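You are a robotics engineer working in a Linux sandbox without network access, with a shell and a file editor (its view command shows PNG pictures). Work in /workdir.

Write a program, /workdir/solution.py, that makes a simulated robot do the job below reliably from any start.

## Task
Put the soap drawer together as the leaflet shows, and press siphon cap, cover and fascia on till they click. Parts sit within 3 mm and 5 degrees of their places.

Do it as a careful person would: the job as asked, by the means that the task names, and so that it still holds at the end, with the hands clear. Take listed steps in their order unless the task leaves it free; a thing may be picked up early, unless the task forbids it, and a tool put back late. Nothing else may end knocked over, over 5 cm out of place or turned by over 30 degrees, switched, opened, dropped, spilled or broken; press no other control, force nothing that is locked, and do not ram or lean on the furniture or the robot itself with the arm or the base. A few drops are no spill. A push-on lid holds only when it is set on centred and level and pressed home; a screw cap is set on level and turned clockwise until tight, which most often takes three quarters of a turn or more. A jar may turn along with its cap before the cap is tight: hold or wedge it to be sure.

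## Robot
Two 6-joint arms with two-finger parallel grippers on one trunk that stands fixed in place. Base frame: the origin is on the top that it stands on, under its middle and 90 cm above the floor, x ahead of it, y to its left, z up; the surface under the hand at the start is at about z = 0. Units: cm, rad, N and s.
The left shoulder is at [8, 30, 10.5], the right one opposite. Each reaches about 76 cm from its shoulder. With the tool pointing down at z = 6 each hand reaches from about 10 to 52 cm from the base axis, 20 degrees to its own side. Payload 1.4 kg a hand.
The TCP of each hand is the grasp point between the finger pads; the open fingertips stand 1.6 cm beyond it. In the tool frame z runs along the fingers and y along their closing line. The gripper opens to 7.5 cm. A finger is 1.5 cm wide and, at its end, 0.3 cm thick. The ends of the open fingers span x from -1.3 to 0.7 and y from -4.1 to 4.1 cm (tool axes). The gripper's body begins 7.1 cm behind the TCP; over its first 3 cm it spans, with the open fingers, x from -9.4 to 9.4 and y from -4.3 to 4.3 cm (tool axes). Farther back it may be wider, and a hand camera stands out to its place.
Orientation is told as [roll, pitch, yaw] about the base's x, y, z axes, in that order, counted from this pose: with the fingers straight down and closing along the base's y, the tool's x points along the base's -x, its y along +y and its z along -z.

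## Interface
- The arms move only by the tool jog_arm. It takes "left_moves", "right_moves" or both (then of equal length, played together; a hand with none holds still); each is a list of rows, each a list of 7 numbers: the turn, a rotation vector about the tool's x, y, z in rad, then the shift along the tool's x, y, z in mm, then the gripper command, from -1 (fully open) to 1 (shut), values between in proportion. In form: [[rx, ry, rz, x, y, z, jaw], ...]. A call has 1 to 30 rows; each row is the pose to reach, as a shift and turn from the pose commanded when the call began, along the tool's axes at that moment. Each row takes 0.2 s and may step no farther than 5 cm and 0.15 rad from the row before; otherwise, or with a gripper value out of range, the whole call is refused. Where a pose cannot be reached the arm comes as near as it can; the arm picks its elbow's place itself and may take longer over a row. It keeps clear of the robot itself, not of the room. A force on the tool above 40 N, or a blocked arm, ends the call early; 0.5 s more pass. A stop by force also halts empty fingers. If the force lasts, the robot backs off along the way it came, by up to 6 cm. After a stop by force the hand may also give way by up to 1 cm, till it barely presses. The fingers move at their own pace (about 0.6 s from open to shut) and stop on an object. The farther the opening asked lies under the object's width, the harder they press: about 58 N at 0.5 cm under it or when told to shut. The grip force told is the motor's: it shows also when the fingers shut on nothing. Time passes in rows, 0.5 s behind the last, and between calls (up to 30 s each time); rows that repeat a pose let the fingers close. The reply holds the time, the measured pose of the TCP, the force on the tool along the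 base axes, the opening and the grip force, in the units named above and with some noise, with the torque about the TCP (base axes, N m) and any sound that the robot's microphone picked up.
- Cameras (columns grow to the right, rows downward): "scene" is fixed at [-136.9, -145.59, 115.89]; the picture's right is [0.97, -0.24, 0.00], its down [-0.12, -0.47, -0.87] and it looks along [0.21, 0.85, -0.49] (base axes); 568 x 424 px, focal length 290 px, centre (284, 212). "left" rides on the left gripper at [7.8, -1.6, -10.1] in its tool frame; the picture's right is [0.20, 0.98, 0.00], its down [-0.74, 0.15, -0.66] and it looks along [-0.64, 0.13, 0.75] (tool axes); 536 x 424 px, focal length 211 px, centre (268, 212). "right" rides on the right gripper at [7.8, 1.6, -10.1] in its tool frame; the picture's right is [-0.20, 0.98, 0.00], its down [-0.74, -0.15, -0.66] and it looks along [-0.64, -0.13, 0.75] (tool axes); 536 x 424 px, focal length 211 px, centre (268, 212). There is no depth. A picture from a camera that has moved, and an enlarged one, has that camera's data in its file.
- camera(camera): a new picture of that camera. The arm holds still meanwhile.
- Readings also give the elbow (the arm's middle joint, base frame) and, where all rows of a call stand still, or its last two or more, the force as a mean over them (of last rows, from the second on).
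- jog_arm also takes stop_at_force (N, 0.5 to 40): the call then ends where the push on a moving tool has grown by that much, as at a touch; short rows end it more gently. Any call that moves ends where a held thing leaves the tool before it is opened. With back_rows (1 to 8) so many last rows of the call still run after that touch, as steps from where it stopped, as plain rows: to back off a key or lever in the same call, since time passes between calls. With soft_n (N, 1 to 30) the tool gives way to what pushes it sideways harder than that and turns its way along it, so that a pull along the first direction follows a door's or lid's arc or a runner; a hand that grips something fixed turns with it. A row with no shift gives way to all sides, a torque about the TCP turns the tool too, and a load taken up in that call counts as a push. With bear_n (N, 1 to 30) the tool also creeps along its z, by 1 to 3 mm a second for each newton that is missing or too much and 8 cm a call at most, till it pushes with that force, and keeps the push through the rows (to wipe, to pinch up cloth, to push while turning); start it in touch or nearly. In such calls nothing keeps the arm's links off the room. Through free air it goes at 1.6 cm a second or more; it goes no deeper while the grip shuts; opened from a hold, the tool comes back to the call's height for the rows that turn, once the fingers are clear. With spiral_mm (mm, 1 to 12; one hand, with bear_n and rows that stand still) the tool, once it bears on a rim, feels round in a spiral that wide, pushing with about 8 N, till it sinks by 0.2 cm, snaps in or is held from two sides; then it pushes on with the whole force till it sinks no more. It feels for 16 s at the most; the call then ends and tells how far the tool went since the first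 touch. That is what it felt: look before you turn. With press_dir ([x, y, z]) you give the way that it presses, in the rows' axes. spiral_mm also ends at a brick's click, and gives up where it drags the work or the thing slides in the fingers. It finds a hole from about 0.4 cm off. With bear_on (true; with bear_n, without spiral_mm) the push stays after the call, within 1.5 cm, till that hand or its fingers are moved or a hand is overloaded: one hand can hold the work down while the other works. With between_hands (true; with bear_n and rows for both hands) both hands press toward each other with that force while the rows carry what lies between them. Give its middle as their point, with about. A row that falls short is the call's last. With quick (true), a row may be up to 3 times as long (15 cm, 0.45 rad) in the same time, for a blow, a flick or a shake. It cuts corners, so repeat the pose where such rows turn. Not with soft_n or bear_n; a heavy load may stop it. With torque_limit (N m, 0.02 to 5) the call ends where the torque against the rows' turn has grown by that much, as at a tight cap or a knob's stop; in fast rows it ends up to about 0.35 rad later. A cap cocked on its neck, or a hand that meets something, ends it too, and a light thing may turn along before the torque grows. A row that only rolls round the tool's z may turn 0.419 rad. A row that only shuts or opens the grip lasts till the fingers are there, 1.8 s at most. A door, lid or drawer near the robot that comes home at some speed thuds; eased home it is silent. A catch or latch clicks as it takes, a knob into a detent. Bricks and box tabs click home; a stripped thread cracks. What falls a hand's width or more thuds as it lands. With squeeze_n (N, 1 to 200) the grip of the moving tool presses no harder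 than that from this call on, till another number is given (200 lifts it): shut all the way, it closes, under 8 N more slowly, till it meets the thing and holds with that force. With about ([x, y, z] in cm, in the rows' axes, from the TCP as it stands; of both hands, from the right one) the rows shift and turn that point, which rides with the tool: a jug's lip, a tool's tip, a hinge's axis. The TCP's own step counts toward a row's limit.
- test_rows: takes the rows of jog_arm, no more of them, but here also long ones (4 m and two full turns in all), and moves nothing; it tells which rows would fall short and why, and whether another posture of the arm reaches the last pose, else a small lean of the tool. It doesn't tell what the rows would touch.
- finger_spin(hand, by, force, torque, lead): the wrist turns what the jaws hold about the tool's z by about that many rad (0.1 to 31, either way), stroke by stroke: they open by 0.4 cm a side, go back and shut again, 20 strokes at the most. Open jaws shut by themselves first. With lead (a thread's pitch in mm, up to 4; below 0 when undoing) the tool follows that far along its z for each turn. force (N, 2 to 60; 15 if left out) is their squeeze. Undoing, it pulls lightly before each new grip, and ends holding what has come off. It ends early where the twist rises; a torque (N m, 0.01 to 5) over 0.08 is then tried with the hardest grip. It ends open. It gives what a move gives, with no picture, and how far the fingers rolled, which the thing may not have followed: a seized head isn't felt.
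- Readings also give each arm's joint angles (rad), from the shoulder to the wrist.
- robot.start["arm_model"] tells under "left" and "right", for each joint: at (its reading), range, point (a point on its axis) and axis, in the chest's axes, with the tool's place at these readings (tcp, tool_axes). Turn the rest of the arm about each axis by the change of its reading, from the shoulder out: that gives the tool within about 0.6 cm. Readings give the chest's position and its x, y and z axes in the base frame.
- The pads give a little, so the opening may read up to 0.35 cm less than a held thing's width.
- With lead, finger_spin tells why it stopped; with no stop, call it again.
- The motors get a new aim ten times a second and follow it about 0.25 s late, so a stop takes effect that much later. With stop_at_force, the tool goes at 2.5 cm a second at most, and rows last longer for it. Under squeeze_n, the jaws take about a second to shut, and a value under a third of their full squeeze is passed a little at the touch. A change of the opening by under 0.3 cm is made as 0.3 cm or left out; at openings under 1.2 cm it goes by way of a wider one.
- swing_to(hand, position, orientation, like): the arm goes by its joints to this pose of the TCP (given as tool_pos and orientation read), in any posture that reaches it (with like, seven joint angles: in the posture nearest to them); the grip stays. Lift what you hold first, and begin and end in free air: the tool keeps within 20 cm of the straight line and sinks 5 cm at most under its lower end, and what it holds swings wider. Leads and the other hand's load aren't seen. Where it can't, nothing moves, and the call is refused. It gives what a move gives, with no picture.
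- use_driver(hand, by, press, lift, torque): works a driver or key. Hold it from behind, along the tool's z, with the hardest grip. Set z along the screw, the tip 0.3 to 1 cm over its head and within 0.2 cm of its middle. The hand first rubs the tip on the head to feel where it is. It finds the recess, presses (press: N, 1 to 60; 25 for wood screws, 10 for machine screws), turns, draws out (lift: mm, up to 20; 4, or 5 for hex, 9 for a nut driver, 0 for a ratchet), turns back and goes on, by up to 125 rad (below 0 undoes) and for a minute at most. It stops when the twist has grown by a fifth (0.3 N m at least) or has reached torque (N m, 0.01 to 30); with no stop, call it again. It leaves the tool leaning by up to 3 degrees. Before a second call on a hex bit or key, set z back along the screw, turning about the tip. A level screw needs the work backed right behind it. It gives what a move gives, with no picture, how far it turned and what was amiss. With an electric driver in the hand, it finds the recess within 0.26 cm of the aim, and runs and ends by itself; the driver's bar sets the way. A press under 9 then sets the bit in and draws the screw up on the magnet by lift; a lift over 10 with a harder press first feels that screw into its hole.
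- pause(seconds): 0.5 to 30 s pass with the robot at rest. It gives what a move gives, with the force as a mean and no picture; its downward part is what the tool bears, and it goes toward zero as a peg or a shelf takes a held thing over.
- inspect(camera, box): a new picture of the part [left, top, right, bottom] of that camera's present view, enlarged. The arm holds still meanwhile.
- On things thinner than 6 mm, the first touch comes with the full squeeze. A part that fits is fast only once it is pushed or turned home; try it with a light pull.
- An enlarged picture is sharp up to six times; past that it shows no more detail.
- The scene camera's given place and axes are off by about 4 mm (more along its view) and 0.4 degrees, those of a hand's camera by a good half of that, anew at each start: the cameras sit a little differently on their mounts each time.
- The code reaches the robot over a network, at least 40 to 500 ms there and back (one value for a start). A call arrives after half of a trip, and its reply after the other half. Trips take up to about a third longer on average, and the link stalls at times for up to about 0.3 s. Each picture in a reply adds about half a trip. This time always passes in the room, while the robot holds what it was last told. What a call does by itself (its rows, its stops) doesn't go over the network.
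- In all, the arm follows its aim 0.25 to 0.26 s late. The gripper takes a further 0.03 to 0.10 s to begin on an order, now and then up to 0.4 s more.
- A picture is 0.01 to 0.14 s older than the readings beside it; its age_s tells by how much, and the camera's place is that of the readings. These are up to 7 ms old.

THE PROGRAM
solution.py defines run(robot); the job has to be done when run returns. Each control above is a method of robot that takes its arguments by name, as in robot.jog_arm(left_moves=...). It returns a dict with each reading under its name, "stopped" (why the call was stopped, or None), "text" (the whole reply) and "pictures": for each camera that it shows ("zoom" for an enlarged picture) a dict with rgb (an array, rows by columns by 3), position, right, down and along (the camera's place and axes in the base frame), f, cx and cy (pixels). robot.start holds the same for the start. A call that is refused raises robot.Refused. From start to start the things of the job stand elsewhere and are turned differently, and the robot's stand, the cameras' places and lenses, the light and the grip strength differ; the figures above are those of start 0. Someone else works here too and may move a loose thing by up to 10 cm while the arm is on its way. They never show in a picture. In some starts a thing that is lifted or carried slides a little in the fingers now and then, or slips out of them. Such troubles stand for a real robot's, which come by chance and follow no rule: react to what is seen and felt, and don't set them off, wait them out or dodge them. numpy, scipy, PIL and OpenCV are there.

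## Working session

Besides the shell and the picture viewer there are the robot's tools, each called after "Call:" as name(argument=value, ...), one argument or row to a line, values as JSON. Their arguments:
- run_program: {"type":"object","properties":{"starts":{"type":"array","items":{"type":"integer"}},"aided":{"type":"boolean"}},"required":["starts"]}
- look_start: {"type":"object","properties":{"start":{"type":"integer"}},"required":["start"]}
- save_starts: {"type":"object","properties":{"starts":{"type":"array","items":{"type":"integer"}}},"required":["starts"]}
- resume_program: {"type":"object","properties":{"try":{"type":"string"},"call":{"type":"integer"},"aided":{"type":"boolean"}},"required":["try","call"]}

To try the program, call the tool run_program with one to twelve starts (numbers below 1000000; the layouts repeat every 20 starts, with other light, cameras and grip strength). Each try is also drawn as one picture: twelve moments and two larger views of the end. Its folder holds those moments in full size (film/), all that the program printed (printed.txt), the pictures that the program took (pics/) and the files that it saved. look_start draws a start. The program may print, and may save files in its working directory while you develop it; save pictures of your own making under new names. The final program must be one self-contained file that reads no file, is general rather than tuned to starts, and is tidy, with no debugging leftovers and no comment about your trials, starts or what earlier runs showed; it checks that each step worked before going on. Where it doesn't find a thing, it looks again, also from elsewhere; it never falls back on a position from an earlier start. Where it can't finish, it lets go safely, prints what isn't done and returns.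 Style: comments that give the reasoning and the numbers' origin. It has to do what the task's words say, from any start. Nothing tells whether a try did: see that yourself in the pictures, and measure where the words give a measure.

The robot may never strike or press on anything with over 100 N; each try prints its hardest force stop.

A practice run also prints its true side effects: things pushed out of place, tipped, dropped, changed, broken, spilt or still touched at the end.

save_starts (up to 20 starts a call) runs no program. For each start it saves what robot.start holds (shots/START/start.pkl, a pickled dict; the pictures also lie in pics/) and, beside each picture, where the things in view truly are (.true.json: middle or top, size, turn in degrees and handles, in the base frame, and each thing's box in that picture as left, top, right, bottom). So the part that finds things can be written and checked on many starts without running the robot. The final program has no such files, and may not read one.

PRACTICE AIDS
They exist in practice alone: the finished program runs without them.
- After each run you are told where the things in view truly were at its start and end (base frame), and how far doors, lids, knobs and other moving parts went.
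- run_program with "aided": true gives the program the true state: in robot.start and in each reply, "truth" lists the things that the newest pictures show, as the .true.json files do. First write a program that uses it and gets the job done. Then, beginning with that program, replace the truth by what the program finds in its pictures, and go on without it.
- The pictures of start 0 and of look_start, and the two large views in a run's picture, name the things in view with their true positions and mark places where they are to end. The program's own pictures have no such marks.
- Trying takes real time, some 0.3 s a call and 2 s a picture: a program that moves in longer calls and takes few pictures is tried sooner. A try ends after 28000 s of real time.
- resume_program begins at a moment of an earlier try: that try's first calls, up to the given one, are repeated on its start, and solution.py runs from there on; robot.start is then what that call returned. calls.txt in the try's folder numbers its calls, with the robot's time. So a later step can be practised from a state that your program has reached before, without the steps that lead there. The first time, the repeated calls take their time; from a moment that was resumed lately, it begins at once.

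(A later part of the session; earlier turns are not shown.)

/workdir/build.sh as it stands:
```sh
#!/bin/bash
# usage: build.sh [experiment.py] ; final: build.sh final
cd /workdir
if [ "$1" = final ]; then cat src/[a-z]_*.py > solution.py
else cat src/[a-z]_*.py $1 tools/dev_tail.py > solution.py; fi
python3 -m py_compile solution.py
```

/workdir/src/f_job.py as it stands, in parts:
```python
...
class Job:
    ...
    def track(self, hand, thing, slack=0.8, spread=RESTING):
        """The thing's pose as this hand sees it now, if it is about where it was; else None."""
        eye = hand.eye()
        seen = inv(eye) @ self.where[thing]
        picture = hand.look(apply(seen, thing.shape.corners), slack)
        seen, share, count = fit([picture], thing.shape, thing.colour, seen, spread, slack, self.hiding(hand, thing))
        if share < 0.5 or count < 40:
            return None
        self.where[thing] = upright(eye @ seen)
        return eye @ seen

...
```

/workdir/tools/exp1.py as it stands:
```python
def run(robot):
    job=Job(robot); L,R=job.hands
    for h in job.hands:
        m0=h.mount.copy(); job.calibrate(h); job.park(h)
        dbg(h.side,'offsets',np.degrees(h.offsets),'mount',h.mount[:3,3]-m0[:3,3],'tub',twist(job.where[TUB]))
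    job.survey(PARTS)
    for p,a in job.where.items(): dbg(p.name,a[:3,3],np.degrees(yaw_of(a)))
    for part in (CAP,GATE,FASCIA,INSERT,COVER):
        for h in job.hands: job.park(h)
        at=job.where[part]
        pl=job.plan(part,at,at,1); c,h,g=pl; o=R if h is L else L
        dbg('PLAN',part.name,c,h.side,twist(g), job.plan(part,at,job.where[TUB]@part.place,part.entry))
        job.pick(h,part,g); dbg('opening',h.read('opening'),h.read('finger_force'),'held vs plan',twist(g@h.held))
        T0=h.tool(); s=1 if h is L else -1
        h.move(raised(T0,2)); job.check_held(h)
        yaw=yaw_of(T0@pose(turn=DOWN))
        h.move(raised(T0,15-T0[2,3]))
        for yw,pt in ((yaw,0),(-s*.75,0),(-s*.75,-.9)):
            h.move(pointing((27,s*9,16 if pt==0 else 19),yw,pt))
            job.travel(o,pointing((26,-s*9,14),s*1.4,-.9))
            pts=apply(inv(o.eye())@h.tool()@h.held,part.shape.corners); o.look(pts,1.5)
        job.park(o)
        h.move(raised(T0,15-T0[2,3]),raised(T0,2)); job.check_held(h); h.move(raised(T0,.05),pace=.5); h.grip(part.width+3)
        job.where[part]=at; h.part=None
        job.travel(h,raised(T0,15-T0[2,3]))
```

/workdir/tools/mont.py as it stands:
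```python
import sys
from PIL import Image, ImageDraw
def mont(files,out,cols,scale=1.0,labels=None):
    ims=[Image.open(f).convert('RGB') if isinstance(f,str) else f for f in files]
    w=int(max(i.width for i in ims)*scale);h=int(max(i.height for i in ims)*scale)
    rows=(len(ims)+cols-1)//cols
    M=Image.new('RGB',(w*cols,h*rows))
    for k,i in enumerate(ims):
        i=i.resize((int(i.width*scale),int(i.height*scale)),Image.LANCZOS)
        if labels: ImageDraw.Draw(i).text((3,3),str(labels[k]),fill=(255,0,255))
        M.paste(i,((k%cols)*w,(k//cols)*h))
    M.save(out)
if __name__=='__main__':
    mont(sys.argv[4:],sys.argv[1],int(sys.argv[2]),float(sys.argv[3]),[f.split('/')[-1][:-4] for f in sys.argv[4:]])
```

Call:
run_program(
  starts=[7],
  aided=true,
)

```text
start 7: the program ran to its end; ended at 105 s after 79 calls; force stops 0; side effects: none; picture: runs/009_start7/film.png
truly, at the start (base frame, cm): soap drawer tub middle [34.3, 16.0, 4.1], turned -90.0 degrees; liquid gate middle [30.5, 36.0, 4.3], turned -90.0 degrees; bleach insert middle [36.5, -15.0, 4.2], turned -90.0 degrees; siphon cap middle [40.5, 33.0, 2.9], turned -90.0 degrees; softener cover middle [34.5, -22.5, 2.2], turned -90.0 degrees; drawer fascia middle [36.5, 47.5, 4.6], turned -90.0 degrees; green project board middle [34.5, 16.0, 1.1], turned -90.0 degrees; steamer switch middle [55.0, -30.7, 5.6], turned to -0.0 degrees (shut 0.0, open 50.0); garment steamer middle [52.2, -40.4, 11.8], turned -90.0 degrees; steamer lid middle [55.0, -36.7, 15.5], turned to -0.0 degrees (shut 0.0, open 95.0); iron heat dial middle [62.5, 33.5, 7.9], turned to 0.0 degrees (shut 0.0, open 270.0); leaflet middle [59.0, -7.8, 13.7], turned -90.0 degrees; iron middle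 [62.5, 35.0, 7.6], turned -90.0 degrees; lint roller middle [27.0, -40.0, 2.6], turned -85.0 degrees; steam button middle [55.0, -45.2, 15.2], slid to -0.0 (shut 0.0, open 0.3); garment steamer cord middle [68.1, -43.5, 3.8]
truly, at the end (base frame, cm): soap drawer tub middle [34.3, 16.0, 4.1], turned -90.0 degrees; liquid gate middle [30.5, 36.0, 4.3], turned -90.0 degrees; bleach insert middle [36.5, -15.0, 4.2], turned -90.0 degrees; siphon cap middle [40.4, 33.1, 2.9], turned -90.0 degrees; softener cover middle [34.5, -22.5, 2.2], turned -90.0 degrees; drawer fascia middle [36.5, 47.5, 4.6], turned -90.0 degrees; lint roller middle [27.0, -40.0, 2.6], turned -85.0 degrees; green project board middle [34.5, 16.0, 1.1], turned -90.0 degrees; garment steamer middle [52.2, -40.4, 11.8], turned -90.0 degrees; steamer lid middle [55.0, -36.7, 15.5], turned to -0.0 degrees (shut 0.0, open 95.0); steamer switch middle [55.0, -30.7, 5.6], turned to -0.0 degrees (shut 0.0, open 50.0); clothes brush middle [31.0, 66.0, 1.8], turned -176.0 degrees; iron middle [62.5, 35.0, 7.6], turned -90.0 degrees; starch spray bottle middle [48.9, 66.0, 11.6], turned -170.0 degrees; kitchen scale middle [33.0, -66.0, 0.9], turned -90.0 degrees; leaflet middle [59.0, -7.8, 13.7], turned -90.0 degrees
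truly, parts that move: steamer switch turns from 0 (shut) to 50 (open) degrees: -0 at the start, -0 to -0 on the way, -0 at the end; steamer lid turns from 0 (shut) to 95 (open) degrees: -0 at the start, -0 to -0 on the way, -0 at the end; iron heat dial turns from 0 (shut) to 270 (open) degrees: 0 at the start, 0 to 0 on the way, 0 at the end; steam button slides from 0 (shut) to 3 (open) mm: -0 at the start, -0 to -0 on the way, -0 at the end; starch trigger turns from 0 (shut) to 20 (open) degrees: -0 at the start, -0 to -0 on the way, -0 at the end
Traceback (most recent call last):
  File "solution.py", line 814, in run
    try: _run(_SPY[0])
         ~~~~^^^^^^^^^
  File "solution.py", line 762, in run
    job.pick(h,part,g); dbg('opening',h.read('opening'),h.read('finger_force'),'held vs plan',twist(g@h.held))
    ~~~~~~~~^^^^^^^^^^
  File "solution.py", line 734, in pick
    raise Trouble(f"the {part.name} is not where it was")
<run_path>.Trouble: the liquid gate is not where it was
```

```bash
cd /workdir && cat runs/009_start7/dbg.txt | cut -c1-200 | awk 'NR>55' ; python3 tools/v.py 009 4 0.7 44-80
```

```text
[39] drawer fascia [37.22 47.71  0.9 ] 0.04806741690854274
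[41] PLAN siphon cap 0 left [-0.27  0.    4.41  0.    2.94  0.  ] (0, <<run_path>.Hand object at 0x7ff75964cd70>, array([[-0.98,  0.  ,  0.2 , -0.27],
       [ 0.  ,  1.  ,  0.  ,  0.  ],
       [-0.2 ,  0.  , -0.98,  4.41],
       [ 0.  ,  0.  ,  0.  ,  1.  ]]))
[44]     fit siphon cap [44] f=1243 share 0.66 n 139 moved mm [ 1.13 -1.71 -0.57] deg [ 0.27 -0.35  1.09]
[46]     fit siphon cap [46] f=1226 share 0.66 n 141 moved mm [-0.17 -1.24 -0.56] deg [ 0.36 -0.32  1.01]
[48]     fit siphon cap [48] f=1143 share 0.87 n 145 moved mm [ 0.22 -0.56 -1.24] deg [ 0.39 -0.69  1.94]
[50]     fit siphon cap [50] f=1028 share 0.92 n 161 moved mm [-0.28  0.44 -1.65] deg [ 0.26 -0.75 -5.27]
[52]     fit siphon cap [52] f=1017 share 0.91 n 160 moved mm [-0.49  0.64 -1.15] deg [ 0.33 -0.91  3.9 ]
[54]     fit siphon cap [54] f=1154 share 0.84 n 112 moved mm [-0.3   0.44  0.35] deg [-1.27 -0.58 -0.05]
[54] opening 1.61 56.1 held vs plan [ 0.02 -0.12  0.22 -0.03 -0.02  0.06]
[56]     fit siphon cap [56] f=1162 share 0.85 n 113 moved mm [-0.09  0.02  0.08] deg [ 0.03 -0.08  0.01]
[69]     fit siphon cap [69] f=1162 share 0.73 n 103 moved mm [ 0.08  0.35 -0.34] deg [ 1.68 -0.12 -0.11]
[74] PLAN liquid gate 0 left [-0.    0.05  6.9   2.22  2.22  0.  ] (2, <<run_path>.Hand object at 0x7ff75964cd70>, array([[-0.  , -1.  , -0.  ,  0.  ],
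       [-0.99,  0.  , -0.15,  0.11],
       [ 0.15,  0.  , -0.99,  6.94],
       [ 0.  ,  0.  ,  0.  ,  1.  ]]))
[77]     fit liquid gate [77] f=792 share 0.46 n 86 moved mm [-1.75  1.15  0.44] deg [ 0.1  -0.59 -0.99]
[78]     fit liquid gate [78] f=211 share 0.78 n 38 moved mm [-1.78  5.78 -0.2 ] deg [-0.   -0.21 -0.92]
[78]     fit liquid gate [78] f=211 share -0.00 n 1 moved mm [ 0.39  0.4  -0.01] deg [-0.    0.    0.14]
[78]     fit liquid gate [78] f=211 share 0.00 n 1 moved mm [-1.61  0.85  0.  ] deg [-0.   -0.   -0.51]
[78]     fit liquid gate [78] f=211 share 0.09 n 3 moved mm [-1.11 -1.24 -0.03] deg [ 0.02  0.   -1.18]
[79]     fit liquid gate [79] f=792 share 0.41 n 83 moved mm [-0.14 -0.1  -0.15] deg [ 0.08 -0.34  0.89]
[79] Traceback (most recent call last):
  File "solution.py", line 814, in run
    try: _run(_SPY[0])
         ~~~~^^^^^^^^^
  File "solution.py", line 762, in run
    job.pick(h,part,g); dbg('opening',h.read('opening'),h.read('finger_force'),'held vs plan',twist(g@h.held))
    ~~~~~~~~^^^^^^^^^^
  File "solution.py", line 734, in pick
    raise Trouble(f"the {part.name} is not where it was")
<run_path>.Trouble: the liquid gate is not where it was

[44, 46, 48, 50, 52, 54, 56, 60, 63, 66, 69, 77, 78, 79]
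```

View /workdir/view/a.png

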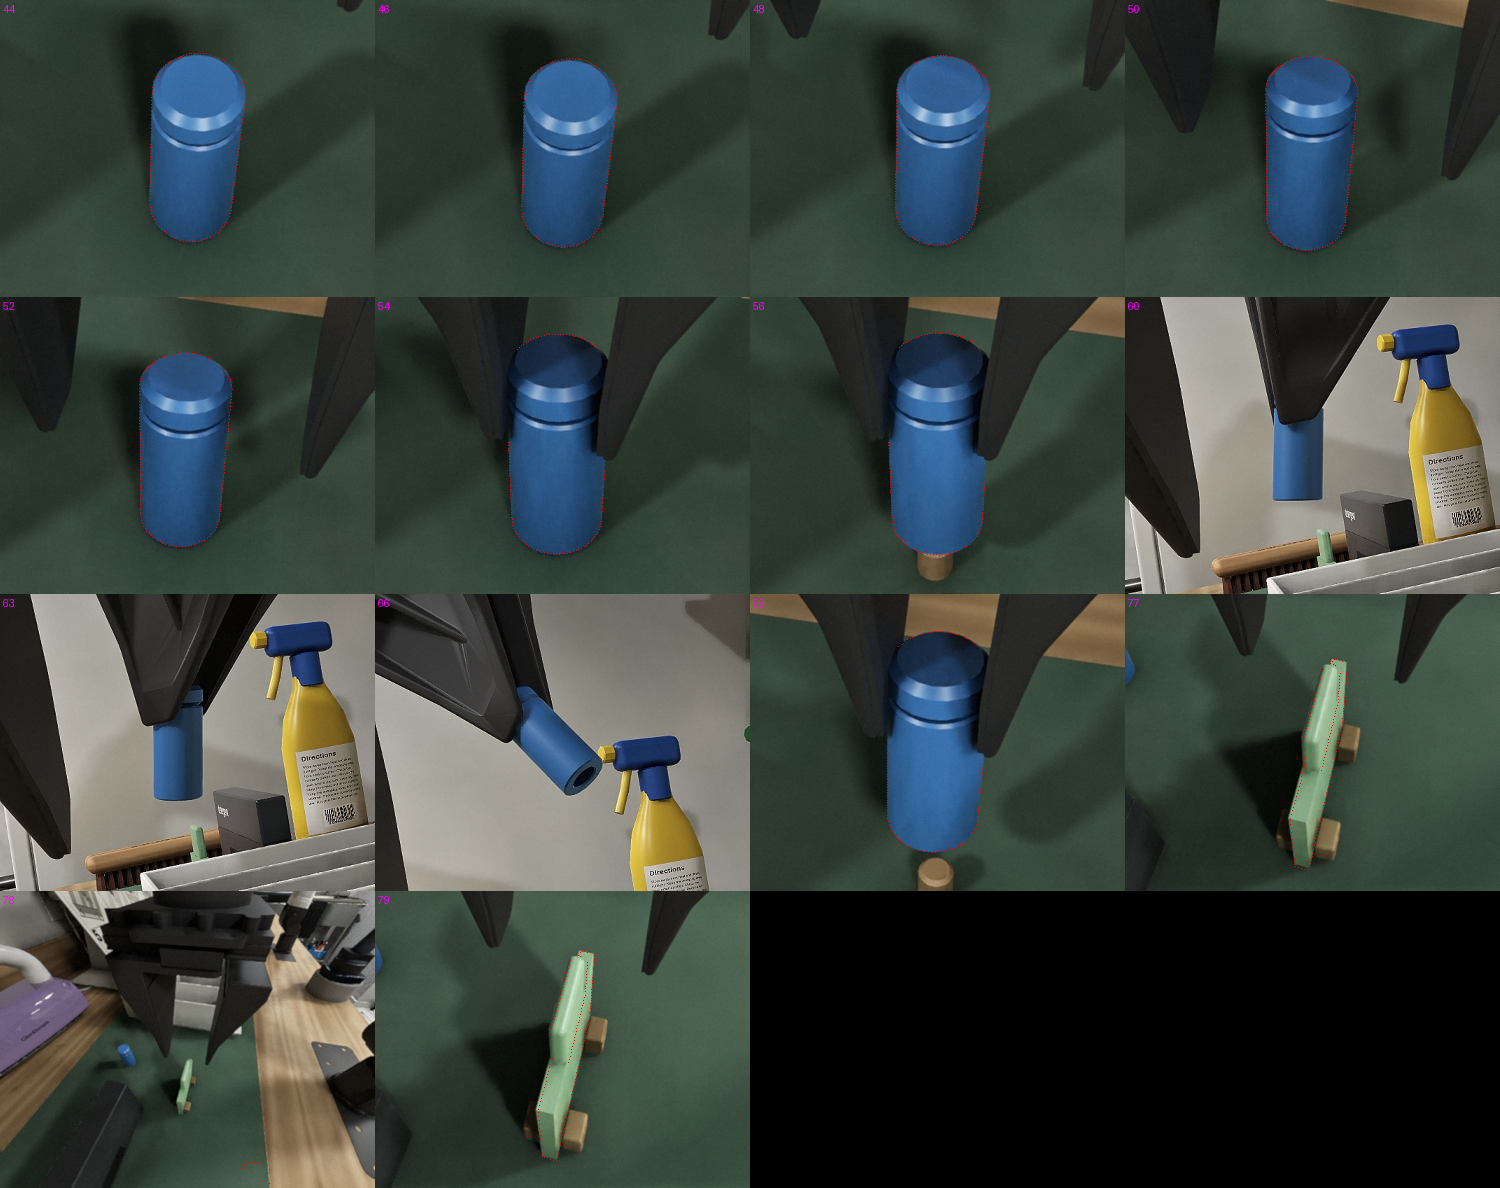

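```bash
cd /workdir && sed -i 's/if share < 0.5 or count < 40:/if share < 0.25 or count < 40:/' src/f_job.py && sed -i 's/for part in (CAP,GATE,FASCIA,INSERT,COVER):/for part in (GATE,FASCIA,INSERT,COVER):/' tools/exp1.py && ./build.sh tools/exp1.py
```

```text
(no output)
```

Call:
run_program(
  starts=[7],
  aided=true,
)

```text
start 7: the program ran to its end; ended at 272 s after 172 calls; force stops 0; side effects: none; picture: runs/010_start7/film.png
truly, at the start (base frame, cm): soap drawer tub middle [34.3, 16.0, 4.1], turned -90.0 degrees; liquid gate middle [30.5, 36.0, 4.3], turned -90.0 degrees; bleach insert middle [36.5, -15.0, 4.2], turned -90.0 degrees; siphon cap middle [40.5, 33.0, 2.9], turned -90.0 degrees; softener cover middle [34.5, -22.5, 2.2], turned -90.0 degrees; drawer fascia middle [36.5, 47.5, 4.6], turned -90.0 degrees; green project board middle [34.5, 16.0, 1.1], turned -90.0 degrees; steamer switch middle [55.0, -30.7, 5.6], turned to -0.0 degrees (shut 0.0, open 50.0); garment steamer middle [52.2, -40.4, 11.8], turned -90.0 degrees; steamer lid middle [55.0, -36.7, 15.5], turned to -0.0 degrees (shut 0.0, open 95.0); iron heat dial middle [62.5, 33.5, 7.9], turned to 0.0 degrees (shut 0.0, open 270.0); leaflet middle [59.0, -7.8, 13.7], turned -90.0 degrees; iron middle [62.5, 35.0, 7.6], turned -90.0 degrees; lint roller middle [27.0, -40.0, 2.6], turned -85.0 degrees; steam button middle [55.0, -45.2, 15.2], slid to -0.0 (shut 0.0, open 0.3); garment steamer cord middle [68.1, -43.5, 3.8]
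truly, at the end (base frame, cm): soap drawer tub middle [34.3, 16.0, 4.1], turned -90.0 degrees; liquid gate middle [30.2, 35.9, 4.3], turned -90.0 degrees; bleach insert middle [32.1, -11.5, 4.2], turned -90.0 degrees; siphon cap middle [40.5, 33.0, 2.9], turned -90.0 degrees; softener cover middle [34.4, -22.4, 2.2], turned -90.0 degrees; drawer fascia middle [37.5, 46.9, 4.6], turned -90.0 degrees; steamer switch middle [55.0, -30.7, 5.6], turned to -0.0 degrees (shut 0.0, open 50.0); green project board middle [34.5, 16.0, 1.1], turned -90.0 degrees; steamer lid middle [55.0, -36.7, 15.5], turned to -0.0 degrees (shut 0.0, open 95.0); garment steamer middle [52.2, -40.4, 11.8], turned -90.0 degrees; leaflet middle [59.0, -7.8, 13.7], turned -90.0 degrees; lint roller middle [27.0, -40.0, 2.6], turned -85.0 degrees; steam button middle [55.0, -45.2, 15.2], slid to -0.0 (shut 0.0, open 0.3); iron heat dial middle [62.5, 33.5, 7.9], turned to 0.0 degrees (shut 0.0, open 270.0); garment steamer cord middle [68.1, -43.5, 3.8]; clothes brush middle [31.0, 66.0, 1.8], turned -176.0 degrees
truly, parts that move: steamer switch turns from 0 (shut) to 50 (open) degrees: -0 at the start, -0 to -0 on the way, -0 at the end; steamer lid turns from 0 (shut) to 95 (open) degrees: -0 at the start, -0 to -0 on the way, -0 at the end; iron heat dial turns from 0 (shut) to 270 (open) degrees: 0 at the start, 0 to 0 on the way, 0 at the end; steam button slides from 0 (shut) to 3 (open) mm: -0 at the start, -0 to -0 on the way, -0 at the end; starch trigger turns from 0 (shut) to 20 (open) degrees: -0 at the start, -0 to -0 on the way, -0 at the end; stain remover trigger turns from 0 (shut) to 20 (open) degrees: -0 at the start, -0 to -0 on the way, -0 at the end
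```

```bash
cd /workdir && cat runs/010_start7/dbg.txt | cut -c1-150 | awk 'NR>50' | grep -v '^   ' ; python3 tools/v.py 010 5 0.6 44-172
```

```text
[36]     fit drawer fascia [34] f=211 share 0.64 n 42 moved mm [-9.04  7.15 -1.11] deg [ -0.02  -0.06 -18.31]
[37]     fit drawer fascia [37] f=770 share 0.64 n 140 moved mm [ 0.46  0.47 -0.82] deg [0.52 0.29 0.37]
[37] tub [34.33 16.09  0.9 ] 0.4910814666585945
[37] softener cover [ 34.57 -22.35   0.9 ] 0.4427891685516607
[37] bleach insert [ 37.02 -14.78   0.9 ] -0.7886985001297774
[37] siphon cap [41.11 33.13  0.9 ] 1.3356315434121793
[37] liquid gate [31.17 36.13  0.9 ] 0.2976477983671548
[37] drawer fascia [37.22 47.67  0.9 ] 0.05848743515444477
[39] PLAN liquid gate 0 left [-0.    0.05  6.9   2.22  2.22  0.  ] (2, <<run_path>.Hand object at 0x7f03ef1a4d70>, array([[-0.  , -1.  , -0.  ,  0.  ]
[42]     fit liquid gate [42] f=799 share 0.44 n 84 moved mm [0.8  2.   0.22] deg [ 0.03 -0.48 -0.28]
[44]     fit liquid gate [44] f=797 share 0.42 n 87 moved mm [-0.36  0.72  1.1 ] deg [ 0.06 -0.57 -0.  ]
[46]     fit liquid gate [46] f=739 share 0.45 n 83 moved mm [-0.04  0.09  0.85] deg [-0.01 -0.67 -0.08]
[48]     fit liquid gate [48] f=658 share 0.32 n 64 moved mm [-0.67 -0.49  0.37] deg [ 0.15 -0.57  0.12]
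[50]     fit liquid gate [50] f=653 share 0.36 n 80 moved mm [ 0.59 -1.88 -0.88] deg [-0.01  0.24 -0.55]
[52]     fit liquid gate [52] f=703 share 0.14 n 58 moved mm [-1.13 -0.9   0.56] deg [ 0.56 -2.02 -0.78]
[52] opening 0.4 56.1 held vs plan [ 0.03 -0.28 -0.02  0.   -0.02 -0.02]
[54]     fit liquid gate [54] f=703 share 0.66 n 83 moved mm [-0.01  0.19  1.18] deg [1.75 0.66 1.34]
[67]     fit liquid gate [67] f=694 share 0.49 n 84 moved mm [-0.13  0.08  0.63] deg [0.34 0.16 0.17]
[72] PLAN drawer fascia 0 left [-0.    0.05  7.4   2.22  2.22  0.  ] (1, <<run_path>.Hand object at 0x7f03ef1a4d70>, array([[-0.  ,  1.  ,  0.  , -0. 
[75]     fit drawer fascia [75] f=355 share 0.86 n 145 moved mm [ 0.92  0.02 -1.69] deg [ 0.43  0.58 -0.19]
[77]     fit drawer fascia [77] f=348 share 0.86 n 144 moved mm [ 1.53 -1.48 -1.56] deg [ 0.46  0.12 -0.32]
[79]     fit drawer fascia [79] f=328 share 0.85 n 142 moved mm [ 0.56 -0.73 -1.94] deg [ 0.04 -0.22 -0.19]
[81]     fit drawer fascia [81] f=304 share 0.83 n 139 moved mm [ 1.62  0.94 -4.89] deg [ 0.22 -2.24  0.3 ]
[83]     fit drawer fascia [83] f=299 share 0.78 n 121 moved mm [ 0.24  0.59 -7.49] deg [ 0.01 -3.44 -0.06]
[85]     fit drawer fascia [85] f=312 share 0.87 n 92 moved mm [ 1.02 -0.11 -0.08] deg [ 0.47 -0.85 -0.22]
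[85] opening 2.16 56.0 held vs plan [ 0.46  0.09 -0.16  0.   -0.04 -0.  ]
[87]     fit drawer fascia [87] f=312 share 0.73 n 84 moved mm [-2.94 -1.28 -1.13] deg [ 0.29 -1.26  0.23]
[101]     fit drawer fascia [101] f=313 share 0.00 n 63 moved mm [-0.78  0.08  0.65] deg [ 1.14 -0.42 -1.82]
[106] PLAN bleach insert 0 right [-0.    0.05  6.7   2.22  2.22  0.  ] None
[109]     fit bleach insert [109] f=820 share 0.00 n 2 moved mm [ 4.37  2.93 -0.04] deg [ 0.    0.   -2.15]
[110]     fit bleach insert [110] f=211 share 0.63 n 51 moved mm [ 2.2  -0.15 -3.78] deg [-0.49  0.17 -3.22]
[110]     fit bleach insert [110] f=211 share 0.75 n 54 moved mm [ 1.34  0.47 -3.89] deg [-0.48  0.17  5.66]
[110]     fit bleach insert [110] f=211 share 0.71 n 53 moved mm [ 0.4   1.1  -3.87] deg [-0.49  0.16 14.69]
[110]     fit bleach insert [110] f=211 share 0.75 n 54 moved mm [ 3.01 -0.97 -3.95] deg [ -0.47   0.17 -12.17]
[111]     fit bleach insert [111] f=799 share 0.66 n 163 moved mm [-0.45 -1.14 -3.78] deg [0.84 0.47 0.17]
[113]     fit bleach insert [113] f=792 share 0.81 n 188 moved mm [ 1.6   2.62 -3.3 ] deg [-2.94 -0.2   0.41]
[115]     fit bleach insert [115] f=778 share 0.78 n 190 moved mm [ 0.12  0.89 -4.04] deg [-3.68 -0.28 -0.03]
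[117]     fit bleach insert [117] f=677 share 0.59 n 134 moved mm [-0.    0.52 -3.48] deg [-0.77 -0.08  0.02]
[119]     fit bleach insert [119] f=648 share 0.56 n 121 moved mm [ 0.89 -0.11 -2.96] deg [-0.91  0.04 -0.51]
[121]     fit bleach insert [121] f=716 share 0.76 n 186 moved mm [-4.37  1.8  -0.47] deg [-3.69  0.35  3.72]
[121] opening 0.31 55.5 held vs plan [-0.    0.14  0.46 -0.05  0.   -0.  ]
[123]     fit bleach insert [123] f=699 share 0.74 n 176 moved mm [-0.01  0.08  0.1 ] deg [-0.06 -0.13 -0.05]
[136]     fit bleach insert [136] f=703 share 0.70 n 177 moved mm [0.04 0.05 0.05] deg [-0.05  0.08 -0.05]
[141] PLAN softener cover 0 right [3.35 0.05 3.   2.22 2.22 0.  ] None
[144]     fit softener cover [144] f=613 share 0.96 n 457 moved mm [-0.8  -0.03 -3.69] deg [-0.12  0.32  0.37]
[146]     fit softener cover [146] f=595 share 0.93 n 432 moved mm [ 0.48 -0.67 -3.85] deg [-0.04  0.3  -0.16]
[148]     fit softener cover [148] f=552 share 0.94 n 403 moved mm [-0.33  1.19 -3.35] deg [-0.13  0.39  0.22]
[150]     fit softener cover [150] f=492 share 0.88 n 348 moved mm [ 0.7   0.19 -3.15] deg [ 0.08  0.35 -0.07]
[152]     fit softener cover [152] f=486 share 0.88 n 347 moved mm [-0.15 -0.06 -2.93] deg [ 0.02  0.31 -0.01]
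[154]     fit softener cover [154] f=514 share 0.80 n 359 moved mm [ 0.73 -0.32  0.17] deg [-0.09  0.43 -0.06]
[154] opening 0.4 55.8 held vs plan [ 0.1  -0.02  0.17  0.    0.   -0.  ]
[156]     fit softener cover [156] f=514 share 0.85 n 378 moved mm [-0.38 -0.25 -0.46] deg [-0.28  0.1  -0.02]
[169]     fit softener cover [169] f=514 share 0.87 n 378 moved mm [-0.07  0.01 -0.12] deg [-0.02 -0.1   0.05]
[44, 46, 48, 50, 52, 54, 58, 61, 64, 67, 75, 77, 79, 81, 83, 85, 87, 91, 94, 97, 101, 109, 110, 111, 113, 115, 117, 119, 121, 123, 127, 130, 133, 136, 144, 146, 148, 150, 152, 154, 156, 160, 163, 166, 169]
```

View /workdir/view/a.png

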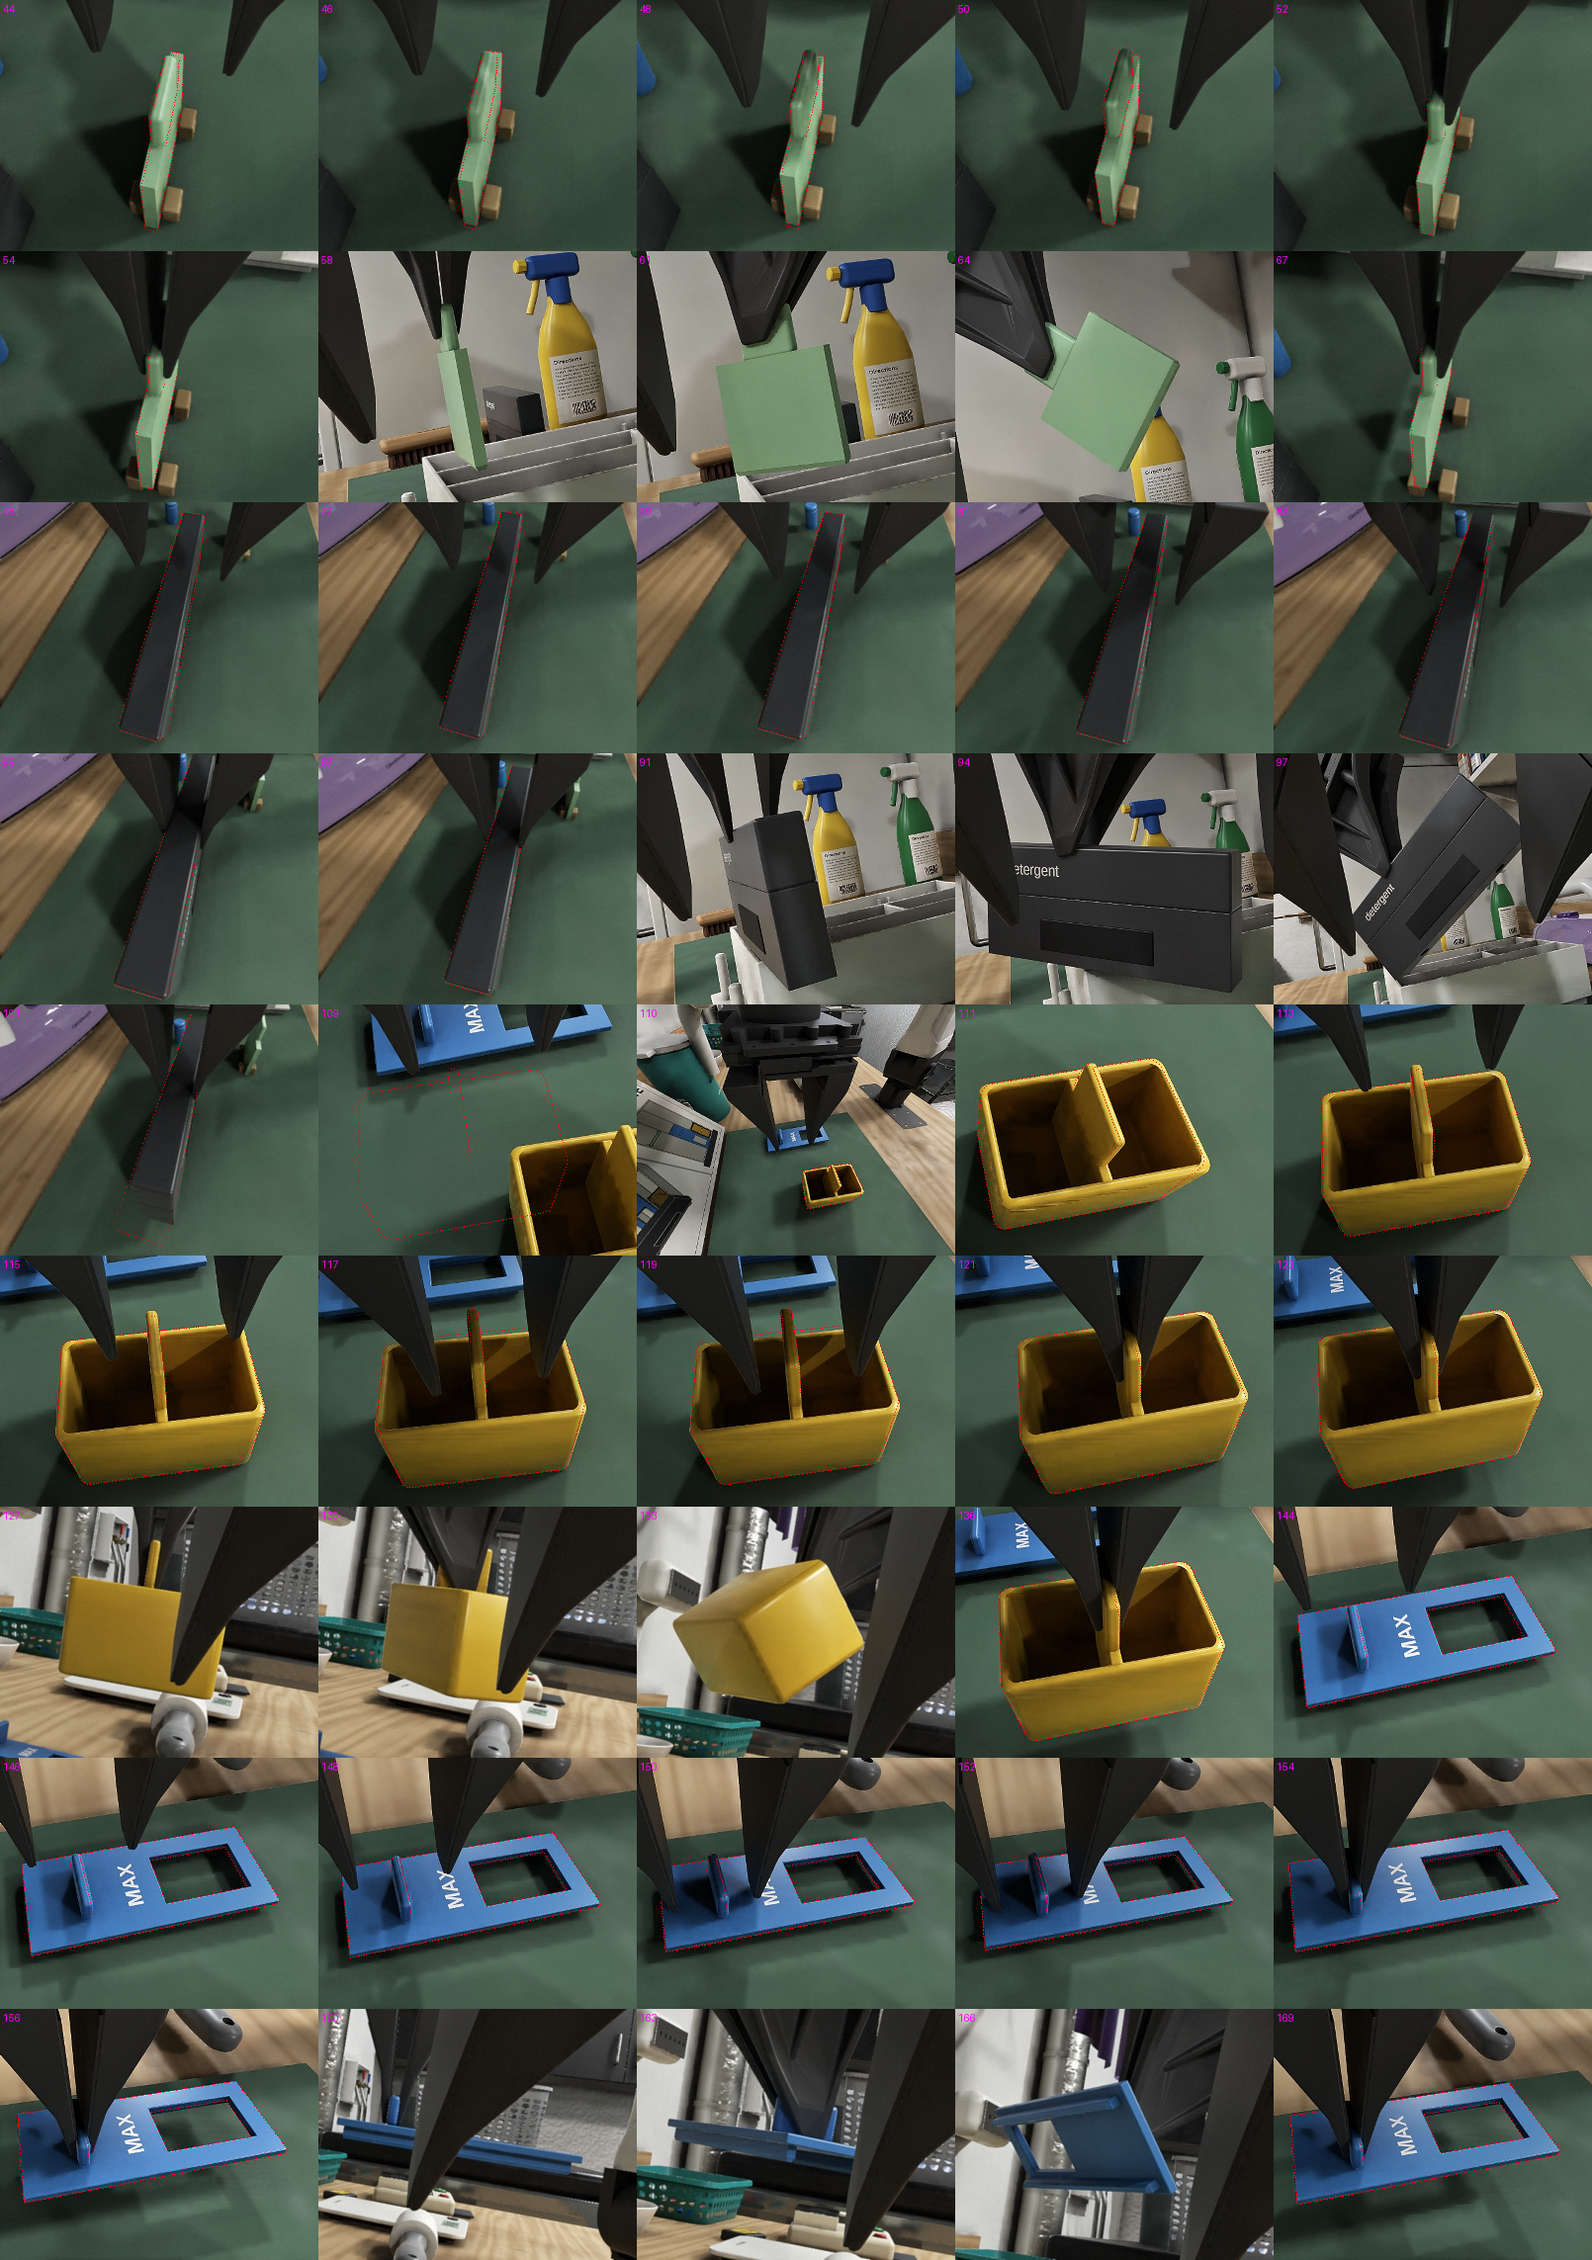

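```bash
cd /workdir && python3 tools/v.py 010 3 1.1 58 61 64 87 94 97 160 163 166 raw
```

```text
[58, 61, 64, 87, 94, 97, 160, 163, 166]
```

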